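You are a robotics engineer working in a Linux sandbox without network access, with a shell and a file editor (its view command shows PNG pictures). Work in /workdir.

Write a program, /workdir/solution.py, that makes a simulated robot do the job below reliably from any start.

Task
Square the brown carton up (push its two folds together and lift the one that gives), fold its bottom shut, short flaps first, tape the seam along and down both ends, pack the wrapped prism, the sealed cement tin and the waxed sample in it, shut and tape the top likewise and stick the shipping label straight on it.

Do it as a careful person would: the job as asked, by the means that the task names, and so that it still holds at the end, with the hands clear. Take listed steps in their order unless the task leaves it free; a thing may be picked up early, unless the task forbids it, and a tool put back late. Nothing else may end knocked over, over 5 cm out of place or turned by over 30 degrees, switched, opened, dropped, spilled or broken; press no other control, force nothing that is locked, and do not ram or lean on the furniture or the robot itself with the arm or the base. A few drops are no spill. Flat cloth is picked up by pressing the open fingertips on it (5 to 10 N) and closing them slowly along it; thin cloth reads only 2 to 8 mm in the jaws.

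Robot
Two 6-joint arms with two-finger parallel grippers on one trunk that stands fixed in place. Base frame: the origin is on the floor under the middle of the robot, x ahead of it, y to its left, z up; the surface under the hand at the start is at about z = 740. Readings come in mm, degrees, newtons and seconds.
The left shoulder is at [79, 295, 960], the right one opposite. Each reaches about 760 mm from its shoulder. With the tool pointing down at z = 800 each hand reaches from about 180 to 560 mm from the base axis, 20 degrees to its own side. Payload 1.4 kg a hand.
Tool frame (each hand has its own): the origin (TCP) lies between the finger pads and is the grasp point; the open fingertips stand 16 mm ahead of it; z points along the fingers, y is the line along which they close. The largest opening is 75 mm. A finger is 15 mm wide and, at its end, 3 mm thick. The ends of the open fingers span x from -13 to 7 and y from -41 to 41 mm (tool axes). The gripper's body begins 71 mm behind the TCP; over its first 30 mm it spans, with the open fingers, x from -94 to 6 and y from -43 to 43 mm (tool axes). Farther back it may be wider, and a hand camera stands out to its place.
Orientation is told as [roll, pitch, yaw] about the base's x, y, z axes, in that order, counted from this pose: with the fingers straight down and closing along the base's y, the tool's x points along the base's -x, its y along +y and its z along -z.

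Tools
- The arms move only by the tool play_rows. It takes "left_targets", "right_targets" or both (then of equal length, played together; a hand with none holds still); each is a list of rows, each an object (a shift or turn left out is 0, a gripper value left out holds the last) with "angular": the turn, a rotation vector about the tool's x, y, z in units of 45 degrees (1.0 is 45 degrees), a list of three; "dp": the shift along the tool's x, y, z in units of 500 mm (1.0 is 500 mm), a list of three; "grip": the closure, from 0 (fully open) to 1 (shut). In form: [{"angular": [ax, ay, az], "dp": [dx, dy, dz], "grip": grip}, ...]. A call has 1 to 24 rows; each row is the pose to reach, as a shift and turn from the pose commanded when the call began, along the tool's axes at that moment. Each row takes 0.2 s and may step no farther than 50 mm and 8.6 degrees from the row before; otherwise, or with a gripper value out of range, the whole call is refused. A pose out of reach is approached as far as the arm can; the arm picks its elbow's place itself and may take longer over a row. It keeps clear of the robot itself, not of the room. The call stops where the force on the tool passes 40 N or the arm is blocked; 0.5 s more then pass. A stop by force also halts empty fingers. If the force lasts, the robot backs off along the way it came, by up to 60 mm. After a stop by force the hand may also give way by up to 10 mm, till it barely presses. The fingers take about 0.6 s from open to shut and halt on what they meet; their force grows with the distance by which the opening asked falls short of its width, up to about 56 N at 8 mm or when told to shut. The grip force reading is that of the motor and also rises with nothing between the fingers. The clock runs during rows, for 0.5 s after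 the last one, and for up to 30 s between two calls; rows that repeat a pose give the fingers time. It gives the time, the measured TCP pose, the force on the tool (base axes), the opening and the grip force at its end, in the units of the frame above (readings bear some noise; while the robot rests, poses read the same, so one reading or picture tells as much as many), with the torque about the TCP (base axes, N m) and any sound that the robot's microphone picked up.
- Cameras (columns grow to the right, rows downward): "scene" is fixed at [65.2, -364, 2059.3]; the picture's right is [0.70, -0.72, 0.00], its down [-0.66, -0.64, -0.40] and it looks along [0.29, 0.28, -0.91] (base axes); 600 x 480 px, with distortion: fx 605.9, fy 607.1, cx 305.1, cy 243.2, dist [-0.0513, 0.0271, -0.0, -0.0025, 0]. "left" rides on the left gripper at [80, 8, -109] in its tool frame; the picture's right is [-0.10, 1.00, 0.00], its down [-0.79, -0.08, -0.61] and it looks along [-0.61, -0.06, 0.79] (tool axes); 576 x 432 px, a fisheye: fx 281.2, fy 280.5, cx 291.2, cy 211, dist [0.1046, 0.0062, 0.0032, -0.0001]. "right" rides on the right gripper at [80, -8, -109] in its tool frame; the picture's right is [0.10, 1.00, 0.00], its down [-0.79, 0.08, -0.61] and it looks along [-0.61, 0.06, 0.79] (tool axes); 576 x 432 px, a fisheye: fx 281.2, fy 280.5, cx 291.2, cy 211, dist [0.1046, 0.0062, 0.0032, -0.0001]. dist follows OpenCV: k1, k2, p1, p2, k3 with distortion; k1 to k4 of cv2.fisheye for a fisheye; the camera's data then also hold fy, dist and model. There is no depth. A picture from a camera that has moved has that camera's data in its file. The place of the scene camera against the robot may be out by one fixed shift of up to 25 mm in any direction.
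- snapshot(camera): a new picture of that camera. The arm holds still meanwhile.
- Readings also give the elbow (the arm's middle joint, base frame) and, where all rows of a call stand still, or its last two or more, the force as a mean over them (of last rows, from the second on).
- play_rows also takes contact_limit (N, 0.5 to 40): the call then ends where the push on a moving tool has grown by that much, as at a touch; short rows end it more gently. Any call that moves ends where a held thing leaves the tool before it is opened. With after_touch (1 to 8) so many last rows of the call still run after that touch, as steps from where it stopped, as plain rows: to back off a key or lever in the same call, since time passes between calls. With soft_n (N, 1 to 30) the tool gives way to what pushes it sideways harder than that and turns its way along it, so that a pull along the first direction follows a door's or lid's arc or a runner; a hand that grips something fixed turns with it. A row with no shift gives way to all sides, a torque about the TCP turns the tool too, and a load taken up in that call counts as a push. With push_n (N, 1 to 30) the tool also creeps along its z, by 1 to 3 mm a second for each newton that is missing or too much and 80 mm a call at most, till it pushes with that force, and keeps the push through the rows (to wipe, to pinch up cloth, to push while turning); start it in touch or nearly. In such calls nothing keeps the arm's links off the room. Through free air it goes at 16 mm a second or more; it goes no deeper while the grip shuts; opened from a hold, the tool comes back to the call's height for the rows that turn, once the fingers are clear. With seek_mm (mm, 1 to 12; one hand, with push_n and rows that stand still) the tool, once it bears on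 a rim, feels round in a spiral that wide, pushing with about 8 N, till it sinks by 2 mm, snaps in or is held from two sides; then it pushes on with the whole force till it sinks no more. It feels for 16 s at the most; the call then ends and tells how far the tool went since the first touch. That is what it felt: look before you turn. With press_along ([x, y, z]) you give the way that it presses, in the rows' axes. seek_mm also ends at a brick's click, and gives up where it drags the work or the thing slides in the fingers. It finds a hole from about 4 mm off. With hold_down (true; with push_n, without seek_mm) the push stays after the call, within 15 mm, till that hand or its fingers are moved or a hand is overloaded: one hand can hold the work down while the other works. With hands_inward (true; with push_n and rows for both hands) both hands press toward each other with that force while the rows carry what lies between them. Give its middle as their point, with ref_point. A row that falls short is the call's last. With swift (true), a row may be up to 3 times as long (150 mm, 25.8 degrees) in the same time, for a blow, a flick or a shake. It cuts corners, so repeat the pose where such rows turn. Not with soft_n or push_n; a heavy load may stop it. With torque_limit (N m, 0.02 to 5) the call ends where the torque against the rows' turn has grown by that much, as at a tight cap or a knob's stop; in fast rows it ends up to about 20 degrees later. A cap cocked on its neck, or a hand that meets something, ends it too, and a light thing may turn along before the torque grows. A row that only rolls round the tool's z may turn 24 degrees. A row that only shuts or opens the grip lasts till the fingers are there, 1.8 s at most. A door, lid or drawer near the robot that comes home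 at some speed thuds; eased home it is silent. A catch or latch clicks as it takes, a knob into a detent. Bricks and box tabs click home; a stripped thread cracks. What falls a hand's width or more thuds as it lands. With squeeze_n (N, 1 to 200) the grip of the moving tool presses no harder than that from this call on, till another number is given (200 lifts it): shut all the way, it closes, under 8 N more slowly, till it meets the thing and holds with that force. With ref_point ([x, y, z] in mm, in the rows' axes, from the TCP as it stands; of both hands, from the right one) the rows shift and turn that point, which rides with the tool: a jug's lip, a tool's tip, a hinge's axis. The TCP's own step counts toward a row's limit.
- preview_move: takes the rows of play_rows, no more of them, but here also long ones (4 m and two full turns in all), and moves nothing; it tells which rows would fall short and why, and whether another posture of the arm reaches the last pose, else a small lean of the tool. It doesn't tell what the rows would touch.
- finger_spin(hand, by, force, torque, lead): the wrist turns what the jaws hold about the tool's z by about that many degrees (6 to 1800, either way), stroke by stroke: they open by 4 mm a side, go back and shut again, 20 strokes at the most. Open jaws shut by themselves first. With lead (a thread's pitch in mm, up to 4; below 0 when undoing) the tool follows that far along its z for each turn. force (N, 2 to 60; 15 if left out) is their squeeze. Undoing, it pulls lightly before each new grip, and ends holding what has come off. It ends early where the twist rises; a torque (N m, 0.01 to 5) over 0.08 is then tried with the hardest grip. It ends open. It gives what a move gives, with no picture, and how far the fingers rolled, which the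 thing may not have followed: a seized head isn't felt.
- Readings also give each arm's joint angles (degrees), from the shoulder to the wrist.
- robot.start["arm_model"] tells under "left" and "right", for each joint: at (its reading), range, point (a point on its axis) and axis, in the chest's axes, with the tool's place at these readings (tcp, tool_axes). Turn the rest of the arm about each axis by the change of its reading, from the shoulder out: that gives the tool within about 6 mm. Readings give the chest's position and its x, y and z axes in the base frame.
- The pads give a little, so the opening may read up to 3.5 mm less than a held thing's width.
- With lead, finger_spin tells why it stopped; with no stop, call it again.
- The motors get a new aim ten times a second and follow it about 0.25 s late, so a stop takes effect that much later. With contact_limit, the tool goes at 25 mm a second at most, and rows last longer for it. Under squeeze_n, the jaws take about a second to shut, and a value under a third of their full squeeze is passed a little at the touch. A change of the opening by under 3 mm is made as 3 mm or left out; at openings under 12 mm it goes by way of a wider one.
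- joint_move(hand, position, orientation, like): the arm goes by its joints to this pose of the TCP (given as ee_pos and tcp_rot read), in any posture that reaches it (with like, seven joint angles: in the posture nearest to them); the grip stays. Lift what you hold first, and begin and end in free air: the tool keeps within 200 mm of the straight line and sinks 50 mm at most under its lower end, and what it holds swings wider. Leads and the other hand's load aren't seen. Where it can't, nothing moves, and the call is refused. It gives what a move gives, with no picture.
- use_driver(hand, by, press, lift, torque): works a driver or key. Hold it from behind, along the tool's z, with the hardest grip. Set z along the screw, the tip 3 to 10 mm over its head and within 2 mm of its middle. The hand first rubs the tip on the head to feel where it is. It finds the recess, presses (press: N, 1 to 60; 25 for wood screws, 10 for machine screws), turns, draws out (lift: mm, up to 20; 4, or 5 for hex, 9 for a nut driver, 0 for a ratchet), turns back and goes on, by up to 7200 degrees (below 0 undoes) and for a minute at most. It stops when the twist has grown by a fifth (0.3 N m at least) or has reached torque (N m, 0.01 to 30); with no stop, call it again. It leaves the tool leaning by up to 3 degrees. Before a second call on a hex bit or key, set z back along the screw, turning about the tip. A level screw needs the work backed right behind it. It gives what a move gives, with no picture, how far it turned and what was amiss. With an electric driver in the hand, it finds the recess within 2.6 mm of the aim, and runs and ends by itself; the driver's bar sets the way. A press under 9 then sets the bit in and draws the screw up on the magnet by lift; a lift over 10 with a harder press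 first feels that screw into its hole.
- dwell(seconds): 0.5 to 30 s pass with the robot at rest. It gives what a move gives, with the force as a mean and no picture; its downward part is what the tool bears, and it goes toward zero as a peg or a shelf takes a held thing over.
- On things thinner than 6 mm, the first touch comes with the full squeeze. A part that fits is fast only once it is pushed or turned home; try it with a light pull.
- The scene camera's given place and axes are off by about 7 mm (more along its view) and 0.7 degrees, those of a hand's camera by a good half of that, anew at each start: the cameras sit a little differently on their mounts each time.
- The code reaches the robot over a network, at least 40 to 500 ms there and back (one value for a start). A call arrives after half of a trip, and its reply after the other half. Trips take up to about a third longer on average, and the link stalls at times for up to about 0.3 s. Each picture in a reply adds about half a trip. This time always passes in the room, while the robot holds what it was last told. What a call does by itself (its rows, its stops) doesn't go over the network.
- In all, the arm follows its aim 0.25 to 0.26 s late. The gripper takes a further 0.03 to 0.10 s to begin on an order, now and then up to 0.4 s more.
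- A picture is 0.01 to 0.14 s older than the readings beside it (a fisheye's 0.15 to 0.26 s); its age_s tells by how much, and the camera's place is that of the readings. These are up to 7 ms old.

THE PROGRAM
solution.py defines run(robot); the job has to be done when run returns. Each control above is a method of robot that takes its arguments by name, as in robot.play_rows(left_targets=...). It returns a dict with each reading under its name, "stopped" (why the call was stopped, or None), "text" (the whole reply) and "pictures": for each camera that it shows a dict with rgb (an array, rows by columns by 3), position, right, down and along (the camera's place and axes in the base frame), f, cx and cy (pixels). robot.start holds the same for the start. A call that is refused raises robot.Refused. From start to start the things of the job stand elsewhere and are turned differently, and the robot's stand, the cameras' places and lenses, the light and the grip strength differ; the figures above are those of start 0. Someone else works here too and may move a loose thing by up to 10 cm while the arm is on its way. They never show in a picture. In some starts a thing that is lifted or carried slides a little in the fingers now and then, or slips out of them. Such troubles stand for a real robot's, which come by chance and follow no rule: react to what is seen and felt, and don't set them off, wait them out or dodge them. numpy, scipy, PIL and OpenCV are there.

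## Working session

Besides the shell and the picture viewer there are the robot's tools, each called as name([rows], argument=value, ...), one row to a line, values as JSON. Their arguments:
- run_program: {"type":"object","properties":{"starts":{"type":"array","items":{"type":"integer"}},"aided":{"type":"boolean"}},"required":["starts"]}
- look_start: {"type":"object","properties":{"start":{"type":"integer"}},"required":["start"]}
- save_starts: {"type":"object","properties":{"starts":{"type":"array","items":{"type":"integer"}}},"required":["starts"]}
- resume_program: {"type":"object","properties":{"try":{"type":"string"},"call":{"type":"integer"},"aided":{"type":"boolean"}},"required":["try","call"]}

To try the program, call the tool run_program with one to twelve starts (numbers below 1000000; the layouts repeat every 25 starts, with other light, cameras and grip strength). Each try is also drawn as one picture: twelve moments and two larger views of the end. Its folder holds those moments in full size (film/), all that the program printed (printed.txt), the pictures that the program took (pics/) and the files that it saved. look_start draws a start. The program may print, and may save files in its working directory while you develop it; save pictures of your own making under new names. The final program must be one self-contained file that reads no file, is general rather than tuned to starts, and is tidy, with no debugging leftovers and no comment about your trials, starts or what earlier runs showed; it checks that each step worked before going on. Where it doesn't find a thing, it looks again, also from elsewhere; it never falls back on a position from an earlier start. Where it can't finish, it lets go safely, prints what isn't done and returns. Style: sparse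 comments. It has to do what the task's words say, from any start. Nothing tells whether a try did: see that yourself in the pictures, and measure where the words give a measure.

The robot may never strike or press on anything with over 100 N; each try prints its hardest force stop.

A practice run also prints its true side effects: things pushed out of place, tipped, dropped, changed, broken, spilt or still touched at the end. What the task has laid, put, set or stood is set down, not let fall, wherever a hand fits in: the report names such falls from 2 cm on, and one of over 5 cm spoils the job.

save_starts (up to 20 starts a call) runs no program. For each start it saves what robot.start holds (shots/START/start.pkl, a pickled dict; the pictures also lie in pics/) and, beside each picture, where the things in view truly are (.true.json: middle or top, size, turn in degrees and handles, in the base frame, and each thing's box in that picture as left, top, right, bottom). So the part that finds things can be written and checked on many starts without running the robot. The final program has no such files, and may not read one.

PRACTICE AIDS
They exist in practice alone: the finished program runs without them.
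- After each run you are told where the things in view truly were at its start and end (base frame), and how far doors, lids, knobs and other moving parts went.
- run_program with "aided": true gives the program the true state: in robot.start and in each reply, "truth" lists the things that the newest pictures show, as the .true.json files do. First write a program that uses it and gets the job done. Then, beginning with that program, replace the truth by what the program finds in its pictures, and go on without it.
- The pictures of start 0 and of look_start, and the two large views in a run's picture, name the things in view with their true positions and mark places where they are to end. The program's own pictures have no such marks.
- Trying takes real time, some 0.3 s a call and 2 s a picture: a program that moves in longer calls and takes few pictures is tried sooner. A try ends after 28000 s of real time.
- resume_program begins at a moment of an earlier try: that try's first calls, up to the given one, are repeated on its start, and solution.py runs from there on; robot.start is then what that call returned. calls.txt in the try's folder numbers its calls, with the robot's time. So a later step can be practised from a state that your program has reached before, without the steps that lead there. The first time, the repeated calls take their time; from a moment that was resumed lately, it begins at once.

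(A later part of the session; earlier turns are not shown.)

```bash
cd /workdir && cat src/40_rig.py
```

```text
class Trouble(Exception):
    pass


def require(condition, complaint):
    if not condition:
        raise Trouble(complaint)


# Per joint: how far friction holds it behind its command, its droop, its play (degrees), its stiffness (N m / rad).
FRICTION = vec(0.38, 1.05, 0.95, 1.28, 1.12, 0.87)
DROOP = vec(0, 0.22, 0.2, 0.05, 0, 0)
PLAY = vec(0.17, 0.06, 0.03, 0.05, 0.08, 0.08)
STIFFNESS = vec(80, 80, 80, 10, 10, 10)
USUAL_POSTURE = vec(5, 15, 95, 70, 90, 0)
TRUNK = [Box(pose(), (-200, -400, 0), (124, 400, 900)), Box(pose(), (-200, -400, 790), (167, 400, 878)), Drum((-20, 0), 60, 1700)]
PARK = {"left": pose((300, 400, 1000), rz(-40) @ DOWN_AXES), "right": pose((290, -430, 1000), rz(20) @ DOWN_AXES)}
TABLE_TOP = Box(pose(), (0, -2000, 0), (2000, 2000, TABLE))
NOTHING = np.zeros((0, 4))


def friction(q):
    return FRICTION + vec(0, 0.9 * sind(q[1]), 0, 0, 0, 0)


def between(A, B, mm=30.0, deg=5.0):
    d, a = gap(A, B)
    n = max(1, math.ceil(max(d / mm, a / deg)))
    return [blend(A, B, (k + 1) / n) for k in range(n)]


def through(poses, mm=30.0, deg=5.0):
    return [T for A, B in zip(poses, poses[1:]) for T in between(A, B, mm, deg)]


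class Arm:
    """State of one arm. Poses are true ones; `error` (joint offsets, base, camera mount) maps readings to them."""

    def __init__(self, hand, reply):
        self.hand = hand
        self.set_error(np.zeros(18))
        self.lean = np.zeros(6)
        self.read(reply)
        self.command = self.q.copy()
        self.aim = self.q.copy()
        self.sure = False
        self.hold(None)

    def hold(self, thing, grasp=None):
        """Notes what is in the jaws and, if the hand bears it, the hand's pose in that thing's frame."""
        self.held, self.grasp = thing, grasp
        self.load = NOTHING if grasp is None else moved(inv(grasp), thing.balls)

    def set_error(self, error):
        self.error = error
        base = arm_base(self.hand)
        self.drift = (fk(self.hand, USUAL_POSTURE + error[:6]) - fk(self.hand, USUAL_POSTURE))[:3, 3]
        self.base = pose(base - self.drift + error[6:9], rotvec(error[9:12])) @ pose(-base)
        self.unbase = inv(self.base)
        self.mount = pose(error[12:15], rotvec(error[15:18]))

    def read(self, reply):
        h = self.hand
        self.told = read_pose(reply, h)
        self.q = read_joints(reply, h)
        finer = ik(h, self.told)[0]
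        if np.abs(finer - self.q).max() < 0.4:
            self.q = finer
        self.force = np.array(reply.get(h + "_mean force", reply[h + "_force"]), float)
        self.moment = np.array(reply[h + "_moment"], float)
        self.opening = reply[h + "_opening"]

    def stray(self, q):
        """The readings allow for the drift that the joint offsets cause, but less and less as the arm stretches out."""
        half = max(0, q[2] - FORE_BEND) / 2
        yaw, lean = SIDE[self.hand] * q[0], q[1] + half
        outward = (self.drift[0] * cosd(yaw) + self.drift[1] * sind(yaw)) * sind(lean) + self.drift[2] * cosd(lean)
        return max(0, 1 - 38.7 * sind(half) / (abs(outward) + 1e-6))

    def at(self, q):
        return shifted(self.base @ fk(self.hand, q + self.error[:6]), self.drift * self.stray(q))

    def solve(self, T):
        stray = 0.0
        for _ in range(4):
            q, spare = ik(self.hand, self.unbase @ shifted(T, -self.drift * stray))
            q, before = q - self.error[:6], stray
            stray = self.stray(q)
            if abs(stray - before) < 0.03:
                break
        return q, min(spare if q[2] < 20 else 99, (q - JOINT_LOW).min(), (JOINT_HIGH - q).min())

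    @property
    def now(self):
        return self.at(self.q - PLAY * self.lean)

    @property
    def goal(self):
        return self.at(self.aim)

    @property
    def miss(self):
        return gap(self.now, self.goal)[0]

    def give(self, q):
        """How far (mm) the tool gives to a newton."""
        J = jacobian(self.hand, q)[:3]
        return 1000 * (J / STIFFNESS) @ J.T + 0.5 * np.eye(3)

    def force_for(self, shift):
        return np.linalg.solve(self.give(self.q), shift)

    def balls(self, q=None, opening=None):
        q = self.q if q is None else q
        tool = np.vstack([hand_balls(self.hand, round(self.opening if opening is None else opening)), self.load])
        links = arm_balls(self.hand, q + self.error[:6])
        outward = np.minimum(np.linalg.norm(links[:, :2] - arm_base(self.hand)[:2], axis=1, keepdims=True) / 400, 1)
        return np.vstack([moved(self.at(q), tool), links + (moved(self.base, links) - links) * outward])

    def bulk(self, q=None, opening=None):
        """A coarse cover, as an obstacle for the other arm."""
        q = self.q if q is None else q
        half = (self.opening if opening is None else opening) / 2
        fingers = np.array([(x, s * (half + y), z, r) for s in (-1, 1) for x, y, z, r in
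                            ((-4, 0, 4, 13), (-10, 4, -20, 19), (-12, 12, -50, 27), (-50, 8, -55, 27))])
        rest = self.balls(q, opening)
        return Balls(np.vstack([moved(self.at(q), fingers), rest[rest[:, 3] > 0]]))


class Rig:
    def __init__(self, robot):
        self.robot = robot
        self.arm = {h: Arm(h, robot.start) for h in HANDS}
        self.scene_error = pose()
        self.rng = np.random.default_rng(0)
        self.heard = []
        self.tints = {}

    def call(self, name, **args):
        reply = getattr(self.robot, name)(**args)
        dev_reply(self, name, reply)  # dev
        for line in re.findall(r"heard: (.*)", reply["text"]):
            self.heard += line.split(", ")
        if "left_ee_pos" in reply:
            for arm in self.arm.values():
                arm.read(reply)
        return reply

    def other(self, hand):
        return self.arm["left" if hand == "right" else "right"]

    def look(self, camera):
        view = View(self.call("snapshot", camera=camera)["pictures"][camera])
        view.camera = camera
        view.joints = {h: a.q - PLAY * a.lean for h, a in self.arm.items()}
        view.openings = {h: a.opening for h, a in self.arm.items()}  # dev
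        if camera in HANDS:
            view.mount = inv(self.arm[camera].told) @ view.told
        self.aim_view(view)
        view.hide(np.vstack([arm.bulk().balls for arm in self.arm.values()]))
        view.tints = self.tints
        dev_view(self, view)  # dev
        return view

    def aim_view(self, view):
        if view.camera in HANDS:
            arm = self.arm[view.camera]
            view.T = arm.at(view.joints[view.camera]) @ view.mount @ arm.mount
        else:
            view.T = view.told @ self.scene_error

    def resync(self, hand):
        """Makes the commanded pose known again; needs free air."""
        arm = self.arm[hand]
        if arm.sure:
            return
        q = np.clip(arm.q, JOINT_LOW + 1, JOINT_HIGH - 1)
        T = fk(hand, q)
        try:
            self.call("joint_move", hand=hand, position=T[:3, 3].tolist(),
                      orientation=told_angles(T[:3, :3]).tolist(), like=np.insert(q, 2, 0).tolist())
        except self.robot.Refused as why:
            log("resync refused", why); DEV["n"] += 1  # dev
            return
        arm.command, arm.aim, arm.lean, arm.sure = q, arm.q.copy(), np.zeros(6), True

    def commands(self, arm, joints, pushes, lean):
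        """Commands that lead the joints by their friction and by the give under load."""
        out, last = [], arm.aim
        for q, push in zip(joints, pushes):
            lean = np.clip(lean + (q - last) / 0.15, -1, 1)
            last = q
            wrench = np.zeros(6)
            wrench[:len(push)] = push
            if arm.grasp is not None:
                lever = fk(arm.hand, q)[:3, :3] @ apply(inv(arm.grasp), arm.held.middle) / 1000
                wrench += arm.held.weight * np.r_[UP, np.cross(lever, UP)]
            give = np.degrees(jacobian(arm.hand, q).T @ wrench / STIFFNESS) if wrench.any() else 0.0
            out.append((np.clip(q + lean * friction(q) - DROOP + give, JOINT_LOW + 0.5, JOINT_HIGH - 0.5), q, lean))
        return out

    def run(self, paths, opening=None, push=None, rest=1):
        """Plays poses (or joint angles) for one or both hands, leading them so that they push with the given wrenches."""
        count = max(len(p) for p in paths.values()) + rest

        def padded(items):
            return list(items) + [items[-1]] * (count - len(items))

        plans, grips = {}, {}
        for h, path in paths.items():
            arm = self.arm[h]
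            joints = [np.clip(p if np.ndim(p) == 1 else arm.solve(p)[0], JOINT_LOW, JOINT_HIGH) for p in path]
            dev_reach(arm, path)  # dev
            force = (push or {}).get(h, np.zeros(3))
            plans[h] = self.commands(arm, padded(joints), padded(force if isinstance(force, list) else [force]), arm.lean)
            value = (opening or {}).get(h)
            grips[h] = padded(value if isinstance(value, list) else [value])
        steps, last = [], {h: self.arm[h].command for h in paths}
        for k in range(count):
            gaps = [gap(fk(h, last[h]), fk(h, plans[h][k][0])) for h in paths]
            n = max(1, math.ceil(max(max(d / 46, a / 7.9) for d, a in gaps)))
            for i in range(1, n + 1):
                steps.append({h: (last[h] + (plans[h][k][0] - last[h]) * i / n, *plans[h][k][1:], grips[h][k])
                              for h in paths})
            last = {h: plans[h][k][0] for h in paths}
        size = math.ceil(len(steps) / math.ceil(len(steps) / 24))
        size = DEV.get("chunk") or size  # dev
        while steps:
            stopped, done = self.play(steps[:size])
            if DEV.get("chunk"): DEV["trace"](self)  # dev
            if stopped and ("left the tool" not in stopped or any(self.arm[h].held for h in paths)):
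                raise Trouble(stopped)
            steps = steps[done:]

    def play(self, steps):
        args = {}
        for h in steps[0]:
            origin, rows = inv(fk(h, self.arm[h].command)), []
            for step in steps:
                D = origin @ fk(h, step[h][0])
                rows.append({"dp": (D[:3, 3] / 500).tolist(), "angular": (rotlog(D[:3, :3]) / 45).tolist()})
                if step[h][3] is not None:
                    rows[-1]["grip"] = float(np.clip(1 - step[h][3] / 75, 0, 1))
            args[h + "_targets"] = rows
        reply = self.call("play_rows", **args)
        row = re.search(r"in row (\d+)", reply["stopped"] or "")
        for h in steps[0]:
            arm = self.arm[h]
            if reply["stopped"]:
                track = [arm.command] + [step[h][0] for step in steps]
                track = [a + (b - a) * t for a, b in zip(track, track[1:]) for t in np.linspace(0, 1, 9)]
                arm.sure = "now the measured one" in reply["text"]
                arm.command = arm.q.copy() if arm.sure else min(track, key=lambda q: norm(fk(h, q)[:3, 3] - arm.told[:3, 3]))
                arm.aim, arm.lean = arm.q.copy(), np.zeros(6)
            else:
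                arm.command, arm.aim, arm.lean = steps[-1][h][:3]
        dev_moved(self, list(steps[0]), reply)  # dev
        return reply["stopped"], max(1, int(row[1]) - 1) if row else len(steps)

    def go(self, hand, *poses, mm=30.0, deg=5.0, opening=None, push=np.zeros(3), rest=1):
        self.run({hand: through([self.arm[hand].goal, *poses], mm, deg)}, {hand: opening}, {hand: push}, rest)

    def go_both(self, left, right, mm=30.0, deg=5.0, **options):
        ends = {"left": left, "right": right}
        n = max(len(between(self.arm[h].goal, ends[h], mm, deg)) for h in HANDS)
        self.run({h: [blend(self.arm[h].goal, ends[h], (k + 1) / n) for k in range(n)] for h in HANDS}, **options)

    def follow(self, paths, push, most, rows=3, opening=None):
        """Plays paths against a load, adding up to `most` newtons to the expected push where a hand falls behind."""
        extra = {h: np.zeros(3) for h in paths}
        for k in range(0, max(map(len, paths.values())), rows):
            self.run({h: path[k:k + rows] for h, path in paths.items()}, {h: opening and opening[k:k + rows] for h in paths},
                     {h: [force + extra[h] for force in push[h][k:k + rows]] for h in paths}, rest=0)
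            for h in paths:
                extra[h] = limited(extra[h] + 0.7 * self.arm[h].force_for((self.arm[h].goal - self.arm[h].now)[:3, 3]), most)
            if opening: log("   follow", ints((self.arm[h].now - self.arm[h].goal)[:3, 3] @ self.carton.T[:3, :3]), extra[h] @ self.carton.T[:3, :3])  # dev

    def trim(self, *hands, within=3.5, tries=2):
        """Nudges the joints that friction has left off their aim."""
        for _ in range(tries):
            step = {}
            for arm in (self.arm[h] for h in hands):
                if arm.miss > within:
                    miss, lead = arm.aim - arm.q + PLAY * arm.lean, arm.command - arm.q
                    way, off = np.sign(miss), np.abs(miss) > np.where(miss * arm.lean > 0, 0.1, 0.35)
                    command = arm.q + miss + way * np.maximum(way * lead, 0.85 * friction(arm.q) - way * DROOP)
                    step[arm.hand] = (np.where(off, command, arm.command), arm.aim, np.where(off, way, arm.lean), None)
            if not step:
                return
            self.play([{h: ((self.arm[h].command + row[0]) / 2, *row[1:]) for h, row in step.items()}, step, step])

    def grip(self, hand, opening):
        self.run({hand: [self.arm[hand].aim]}, {hand: opening}, rest=2)

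    def plan(self, hand, end, things, margin=20.0, opening=None):
        """A way for the joints from the present aim to `end` that keeps clear of the things."""
        arm = self.arm[hand]
        things = list(things) + TRUNK + [TABLE_TOP, self.other(hand).bulk()]
        ends = [arm.aim, end]

        def rooms(q):
            balls = arm.balls(q, opening)
            return np.array([room(balls, [t]) for t in things])

        tips = [arm.at(q) for q in ends]
        slack = [np.minimum(rooms(q) - 1.5, margin) for q in ends]

        def free(q):
            T = arm.at(q)
            need = np.full(len(things), margin)
            for tip, near in zip(tips, slack):
                need = np.minimum(need, near + 0.25 * norm(T[:3, 3] - tip[:3, 3]))
            return self.unfolded(hand, q) and (rooms(q) >= need).all()

        def clear(a, b):
            n = math.ceil(reach_of(b - a) / 14)
            order = sorted(range(1, n + 1), key=lambda k: -(k & -k))
            return all(free(a + (b - a) * k / n) for k in order)

        if clear(*ends):
            return ends
        trees = [[(ends[0], None)], [(ends[1], None)]]
        low = np.maximum(np.minimum(*ends) - vec(30, 45, 40, 45, 35, 35), JOINT_LOW + 3)
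        high = np.minimum(np.maximum(*ends) + vec(25, 15, 35, 35, 35, 35), JOINT_HIGH - 3)

        def grow(tree, target, limit):
            node = min(tree, key=lambda n: reach_of(n[0] - target))
            for _ in range(limit):
                far = reach_of(target - node[0])
                q = target if far < 60 else node[0] + (target - node[0]) * 60 / far
                if not clear(node[0], q):
                    break
                node = (q, node)
                tree.append(node)
                if far < 60:
                    return node, True
            return node, False

        for turn in range(900):
            side = turn % 2
            target = self.rng.uniform(low, high)
            if turn < 8:
                T = tips[side]
                target, spare = arm.solve(shifted(T, [UP * 90, -T[:3, 2] * 90, UP * 160, UP * 70 - T[:3, 2] * 110][turn // 2]))
                if spare < 1:
                    continue
            a, _ = grow(trees[side], target, 4)
            b, met = grow(trees[1 - side], a[0], 40)
            if met:
                break
        else:
            return None
        halves = []
        for node in ((a, b) if side == 0 else (b, a)):
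            halves.append([])
            while node is not None:
                halves[-1].append(node[0])
                node = node[1]
        way = halves[0][::-1] + halves[1][1:]
        for _ in range(40):
            i, j = sorted(self.rng.integers(0, len(way), 2))
            if j > i + 1 and clear(way[i], way[j]):
                way[i + 1:j] = []
        return way

    @staticmethod
    def unfolded(hand, q):
        """Whether the hand and its camera stay clear of their own arm."""
        shoulder, elbow, pitch, _, T = arm_chain(hand, q)
        links = np.array([a + (b - a) * t for a, b in ((shoulder - UP * 60, elbow), (elbow, pitch)) for t in (0, 0.2, 0.4, 0.6, 0.8)])
        ends = apply(T, [CAMERA_AT[hand], TIP])
        return np.linalg.norm(links[:, None] - ends, axis=-1).min() > 105

    def travel(self, hand, target, things, margin=20.0, opening=None, speed=1.0, rest=1):
        arm = self.arm[hand]
        end = target if np.ndim(target) == 1 else arm.solve(target)[0]
        widest = max(arm.opening, opening or 0)
        way = self.plan(hand, end, things, margin, widest) or self.plan(hand, end, things, margin / 3, widest)
        require(way, f"no free way for the {hand} hand")
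        path = []
        for a, b in zip(way, way[1:]):
            d, turn = np.sum([gap(fk(hand, a + (b - a) * t), fk(hand, a + (b - a) * (t + 0.25))) for t in (0, 0.25, 0.5, 0.75)], 0)
            n = max(1, math.ceil(max(d / 40, turn / 7, np.abs(b - a).max() / 8) / speed))
            path += [a + (b - a) * (k + 1) / n for k in range(n)] + [b]
        self.run({hand: path[:-1]}, {hand: opening}, rest=rest)


def reach_of(dq):
    """Roughly how far (mm) a change of the joints moves the hand."""
    return norm(dq * vec(9, 9, 7, 4.5, 3.3, 2.2))
```

```bash
cd /workdir && cat src/48_things.py src/55_cell.py
```

```text
LENGTH, WIDTH, HEIGHT, FLAP, CARD = 220.0, 150.0, 101.0, 76.0, 3.5
HALF = vec(LENGTH / 2 + CARD, WIDTH / 2 + CARD, HEIGHT / 2)
RIM = HEIGHT / 2 + FLAP
LID = HEIGHT / 2 + CARD / 2
SIDES = [vec(1, 0, 0), vec(-1, 0, 0), vec(0, 1, 0), vec(0, -1, 0)]
OPEN, SHUT = (0, 0, 0, 0), (90, 90, 90, 90)


def on_table(x, y, yaw, height=0.0):
    return pose((x, y, TABLE + height), rz(yaw))


def heading(T):
    return atan2d(T[1, 0], T[0, 0])


def block(low, high):
    return np.array(list(itertools.product(*zip(low, high))), float)


def cylinder(x, y, radius, low, high):
    return np.array([(x + radius * cosd(a), y + radius * sind(a), z) for a in range(0, 360, 15) for z in (low, high)])


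def slab(section, half):
    return np.array([(x, y, z) for x, z in section for y in (-half, half)], float)


def flap_frame(B, end, side, angle):
    """A flap's pose: its origin in the middle of its crease, z along it to its edge, x out of its outer face."""
    out = UP * end
    at = side * (HALF - CARD / 2) + out * (HEIGHT / 2 - 0.5 - CARD * abs(side[0]))
    return B @ pose(at, axes(out * cosd(angle) - side * sind(angle), x=side * cosd(angle) + out * sind(angle)))


def flap_plates(B, end, angles=OPEN, thick=CARD):
    return [Box(flap_frame(B, end, side, angle), (-thick / 2, -half, 0), (thick / 2, half, FLAP))
            for side, angle, half in zip(SIDES, angles, (72, 72, 107, 107))]


def wall_plates(B):
    return [Box(B, side * (HALF - CARD) - HALF * (1 - abs(side)), side * HALF + HALF * (1 - abs(side))) for side in SIDES]


def carton_body(B, bottom=RIM, top=RIM):
    return Box(B, (-HALF[0], -HALF[1], -bottom), (HALF[0], HALF[1], top))


def grounded(B, bottom=RIM, top=RIM):
    """The carton's pose, raised or lowered till it touches the table."""
    low = np.abs(B[2, :2]) @ HALF[:2] + max(B[2, 2] * bottom, -B[2, 2] * top)
    return pose((B[0, 3], B[1, 3], TABLE + low), B[:3, :3])


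@functools.lru_cache(maxsize=None)
def wire(boxes):
    """Points along the edges of boxes, as balls."""
    ends = [(a, b) for box in boxes for a, b in itertools.combinations(block(*box), 2) if np.count_nonzero(a - b) == 1]
    return np.pad(np.vstack([np.linspace(a, b, 2 + int(norm(a - b) / 25)) for a, b in ends]), ((0, 0), (0, 1)))


class Thing:
    """Something on the table. `looks` gives its convex solids by colour, `hint` the colour to search for, `period` its symmetry."""

    T, loose, height, period, middle = None, True, 0, 360, vec(0, 0, 0)

    def at(self, x, y, yaw):
        return on_table(x, y, yaw, self.height)

    def body(self, T=None):
        return [Box(self.T if T is None else T, *box) for box in self.boxes]

    def distance(self, T, other):
        """How far from another thing it would be at the pose T."""
        return min(room(moved(T, wire(self.boxes)), other.body()), room(moved(other.T, wire(other.boxes)), self.body(T)))


class Blank(Thing):
    """The carton till it is square. Its origin lies under the middle of its lowest wall; the top flaps point along +y."""

    name, hint, weight, middle = "carton", "card", 1.5, vec(75, 0, 0)

    def __init__(self):
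        self.open_to(0)

    @staticmethod
    def solids(corner):
        if corner < 6:
            walls = [(-110, 0), (110, 0), (260, 5), (260, 13), (40, 13), (-110, 7)]
            short = [(-107, 0), (110, 0), (257, 6), (257, 13), (40, 12), (-107, 6)]
            return {"card": [slab(walls, HEIGHT / 2), slab(short, RIM - 4),
                             block((-107, -RIM, 0), (107, RIM, CARD)), block((43, -RIM, 9), (257, RIM, 13))]}
        x, rise = LENGTH / 2 + CARD * sind(corner), vec(WIDTH * cosd(corner), WIDTH * sind(corner) + 2 * CARD)
        folds = np.array([(-x, 0), (x, 0), (x, 0) + rise, (-x, 0) + rise])
        inner = folds + (rise / 2 - folds) * 0.04
        return {"card": [slab([folds[k - 1], folds[k], inner[k], inner[k - 1]], RIM - 4 * (1 - k % 2)) for k in range(4)]}

    def open_to(self, corner):
        self.corner, self.looks = corner, self.solids(corner)
        corners = np.vstack(self.looks["card"])
        self.boxes = ((tuple(corners.min(0)), tuple(corners.max(0))),)


class Carton(Thing):
    """The squared carton: x along it, z out of the end that is being worked on. `upper` holds that end's flap angles."""

    name, hint, period = "carton", "card", 180

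    def __init__(self, T, lower):
        self.T, self.lower, self.weight = T, lower, Blank.weight
        self.height = self.bottom = RIM if lower == OPEN else LID
        self.fold(OPEN)

    def solids(self, upper):
        plates = wall_plates(pose()) + flap_plates(pose(), 1, upper) + flap_plates(pose(), -1, self.lower)
        return {"card": [block(-p.half, p.half) @ p.R.T + p.mid for p in plates]}

    def fold(self, upper):
        self.upper, self.looks, self.top = upper, self.solids(upper), LID + (RIM - LID) * cosd(min(upper))
        self.boxes = (((-HALF[0], -HALF[1], -self.bottom), (HALF[0], HALF[1], self.top)),)


class Item(Thing):
    """A thing to be packed. Its pose is that of its middle."""

    height = 20

    def __init__(self, name, colour, hint, length, width, weight):
        self.name, self.hint, self.width, self.weight = name, hint, width, weight
        self.period, reach = 180 * (length > width), (length - width) / 2
        self.boxes = (((-length / 2, -width / 2, -20), (length / 2, width / 2, 20)),)
        self.looks = {colour: [block(*self.boxes[0]) if self.period else cylinder(0, 0, width / 2, -20, 20)]}
        self.balls = np.array([(x, 0, 0, width / 2) for x in np.linspace(-reach, reach, 1 + int(reach / 10))])
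        self.tilts, self.packed = (-8, 0, 8, 15) if self.period else (-40, -20, 0, 10, 20), None

    def body(self, T=None):
        T = self.T if T is None else T
        return super().body(T) if self.period else [Drum(T[:2, 3], self.width / 2, T[2, 3] + 20)]

    @staticmethod
    def grasp(tilt, turn=0.0, lean=0.0):
        return place((0, 0, 11), rz(turn) @ rx(lean) @ ry(-tilt) @ axes(-UP, x=(1, 0, 0)), (-3, 0, 5))

    def grasps(self, tilts=(20, 0, -20, -35, -50), leans=(0, -14, 14)):
        return [(abs(tilt) / 10 + abs(lean), self.grasp(tilt, turn, lean))
                for tilt in tilts for turn in range(0, 360, self.period or 20) for lean in (leans if self.period else [0])]


class Gun(Thing):
    """The tape gun. Its origin is in the handle, x points toward the roller, z up as it lies."""

    name, hint, height, width, weight, middle = "tape gun", "red", 29, 22, 4.2, vec(115, 15, 0)
    looks = {"red": [block((-59, -11, -16), (72, 11, 16)), cylinder(128, 26, 38, 24, 25)]}
    boxes = (((-60, -12, -29), (75, 12, 17)), ((72, -30, -29), (184, 82, 29)), ((180, -48, -29), (248, 10, 29)))
    balls = np.array([(x, 0, 0, 19) for x in (-50, -20, 10, 40, 65)]
                     + [(128 + 30 * cosd(t), 26 + 30 * sind(t), 0, 33) for t in range(0, 360, 45)]
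                     + [(x, y, z, 15) for x, y in ((236, -35), (215, -20), (190, -15)) for z in (-15, 15)], float)
    home = None

    @staticmethod
    def grasp(tilt):
        """The hold for taping, with the camera over the roll."""
        return pose((55, 0, -8), ry(-tilt) @ axes(-UP, x=(1, 0, 0)))

    @staticmethod
    def grasps():
        return [(tilt / 8, pose((18 - tilt / 2, 0, -4), ry(-tilt) @ axes(-UP, x=(-1, 0, 0)))) for tilt in (0, 15, 30, 40)]


class Feeder(Thing):
    """Its origin is the middle of the label, whose free end points along -y."""

    name, hint, height = "label feeder", "white", 75
    looks = {"white": [block((-38, -57, -0.2), (38, 57, 0))], "dark": [block((-60, -25, -75), (60, 85, -1))]}
    boxes = (((-60, -33, -75), (60, 85, 0)), ((-38, -57, -2), (38, -30, 1)))

    def empty(self):
        self.hint, self.looks, self.boxes = "dark", {"dark": self.looks["dark"]}, self.boxes[:1]


class Label(Thing):
    """The label once it is off the feeder. In the hand, its origin is the held end and it hangs along +y."""

    name, hint, period, width, weight, grasp = "label", "paper", 180, 0.4, 0.0, None
    looks = {"paper": [block((-57, -38, -0.2), (57, 38, 0))]}
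    balls = np.array([(0, 30, -5, 45), (0, 75, -35, 55)], float)


class Leaflet(Thing):
    name, hint = "leaflet", "white"
    looks = {"white": [np.array([(x, y, z) for x in (-210, 210) for y, z in ((-96, 2), (-94, 0), (51, 264), (53, 262))], float)]}
    boxes = (((-210, -97, 0), (210, 97, 90)), ((-210, -47, 0), (210, 97, 180)), ((-210, 3, 0), (210, 97, 265)))


class Cell(Rig):
    """The robot, and what it knows of the things before it."""

    def __init__(self, robot):
        super().__init__(robot)
        self.carton, self.leaflet, self.gun, self.feeder, self.label = Blank(), Leaflet(), Gun(), Feeder(), Label()
        self.items = [Item("wrapped prism", "blue", "blue", 160, 40, 4.5), Item("sealed cement tin", "warm", "yellow", 54, 54, 1.4),
                      Item("waxed sample", "red", "red", 50, 50, 1.4)]
        self.table, self.guesses = None, []
        self.setbacks = 0

    def dice(self):
        """Random numbers that repeat, so that a plan found once is found again, until something goes wrong."""
        return np.random.default_rng(self.setbacks)

    def loose(self, *but):
        return [t for t in (self.carton, self.leaflet, self.gun, self.feeder, *self.items) if t.loose and t.T is not None and t not in but]

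    def things(self, *but):
        return [body for thing in self.loose(*but) for body in thing.body()]

    def inland(self, point):
        """How far a point lies inside the table's edge."""
        return cv2.pointPolygonTest(self.table, (float(point[0]), float(point[1])), True)

    def park(self, *hands):
        away = [h for h in hands or HANDS if max(gap(self.arm[h].goal, PARK[h])) > 5]
        for h in sorted(away, key=lambda h: -self.arm[h].goal[2, 3]):
            self.travel(h, PARK[h], self.things(), opening=None if self.arm[h].held else 75)

    def overview(self):
        self.park()
        return [self.look(camera) for camera in ("scene", *HANDS)]

    def outlooks(self, views):
        """These views, then more and more from other places."""
        yield views
        for hand, x, y in (("left", 480, 150), ("right", 480, -500), ("right", 520, -200), ("left", 620, -50), ("left", 550, 350)):
            self.park(self.other(hand).hand)
            q = viewing_posture(self, hand, (x, y, TABLE), vec(x - 150, y, TABLE + 380), self.things() + [LOW_THINGS])
            if q is not None:
                self.travel(hand, q, self.things() + [LOW_THINGS], rest=2)
                views = [self.look("scene"), self.look(hand)]
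                yield views
                yield views[1:]

    def find(self, thing, views, *guesses):
        """Looks for a thing where it may be, then all over the table, then from elsewhere."""
        for views in self.outlooks(views):
            score, T = likeliest(track(thing, views, T) for T in (*guesses, thing.T) if T is not None)
            if score < 0.5:
                score, T = likeliest([(score, T), discover(thing, views, self.table, self.loose(thing))])
            dev_found(self, thing, score, T)  # dev
            if score > 0.42:
                thing.T = T
                return
        raise Trouble(f"the {thing.name} is not to be found")

    def follow_things(self, views, *but):
        """Takes note of the things that have been moved, and names them."""
        names = []
        for thing in self.loose(*but):
            if shows(thing, views, thing.T) > 0.35:
                score, T = track(thing, views, thing.T)
                if score > 0.55 and not close(thing, T, 12, 6):
                    dev_found(self, thing, score, T, "MOVED")  # dev
                    thing.T = T
                    names.append(thing.name)
        return names

    def find_carton(self, views):
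        """As it lies or in one of the guessed poses; till it is square, also how far it stands open."""
        carton = self.carton
        if isinstance(carton, Blank) and carton.T is not None:
            carton.open_to(corner_of(carton, views))
        self.find(carton, views, *self.guesses)
        self.guesses = []
        if carton.T[2, 2] > 0.9 and abs(wrap(heading(carton.T) + 80)) > 90:
            carton.T = turned(carton.T, rz(180), apply(carton.T, carton.middle))

    def review(self):
        """Parks the hands and looks at everything again."""
        views = self.overview()
        self.find_carton(views)
        self.follow_things(views, self.carton)
        return views

    def watch(self, *hands):
        """Before a hand closes in: makes sure that nothing has been moved while it was on its way."""
        names = self.follow_things([self.look(camera) for camera in ("scene", *hands)])
        require(not names, "found elsewhere than expected: " + ", ".join(names))

    def sight(self, hand, thing):
        """A thing's pose as the hand's own camera sees it, which leaves out the error of that arm."""
        views = [self.look("scene"), self.look(hand)]
        names = self.follow_things(views[:1])
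        score, T = track(thing, views[1:], thing.T)
        dev_found(self, thing, score, T, "own")  # dev
        if score < 0.45:
            score, T = refine(thing, views, thing.T)
        require(not names and score > 0.35 and close(thing, T, 28, 12), f"the {(names + [thing.name])[0]} is not where it was")
        return T

    def calibrate(self):
        """Learns the errors of the arms and cameras from pictures of the flat carton."""
        for h in HANDS:
            self.resync(h)
        self.go_both(PARK["left"], PARK["right"], mm=40, opening=dict.fromkeys(HANDS, 75))
        views = self.overview()
        self.tints.update({view.camera: table_tone([view]) for view in views})
        self.table = table_outline(views[:1], [])
        self.find(self.leaflet, views[:1])
        self.find_carton(views[:1])
        things, before = self.things() + [LOW_THINGS], self.carton.T
        for h in HANDS:
            for q in survey_postures(self, h, apply(before, self.carton.middle), things):
                self.travel(h, q, things, rest=2)
                views.append(self.look(h))
            self.travel(h, PARK[h], things)
        self.find(self.carton, [self.look("scene")])
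        require(close(self.carton, before, 4, 2), "the carton has been moved")
        self.tints.update({h: table_tone([view for view in views if view.camera == h]) for h in HANDS})
        misfit = adjust(self, views, self.carton)
        log("misfit", round(misfit, 2))  # dev
        require(misfit < 1.5, "the pictures of the carton do not agree")
        self.table = table_outline(views, [apply(self.carton.T, [(x, 0, 0) for x in (-100, 250)])])

    def survey(self):
        views = self.overview()
        self.find_carton(views)
        for thing in (self.leaflet, self.gun, self.feeder, *self.items[::-1]):
            if thing.loose:
                self.find(thing, views)
        if self.gun.home is None:
            self.gun.home = self.gun.T


LOW_THINGS = Box(pose(), (0, -900, 0), (900, 900, TABLE + 60))


def close(thing, T, mm, degrees):
    shift, turn = gap(thing.T, T)
    return shift < mm and (turn < degrees or not thing.period)
```

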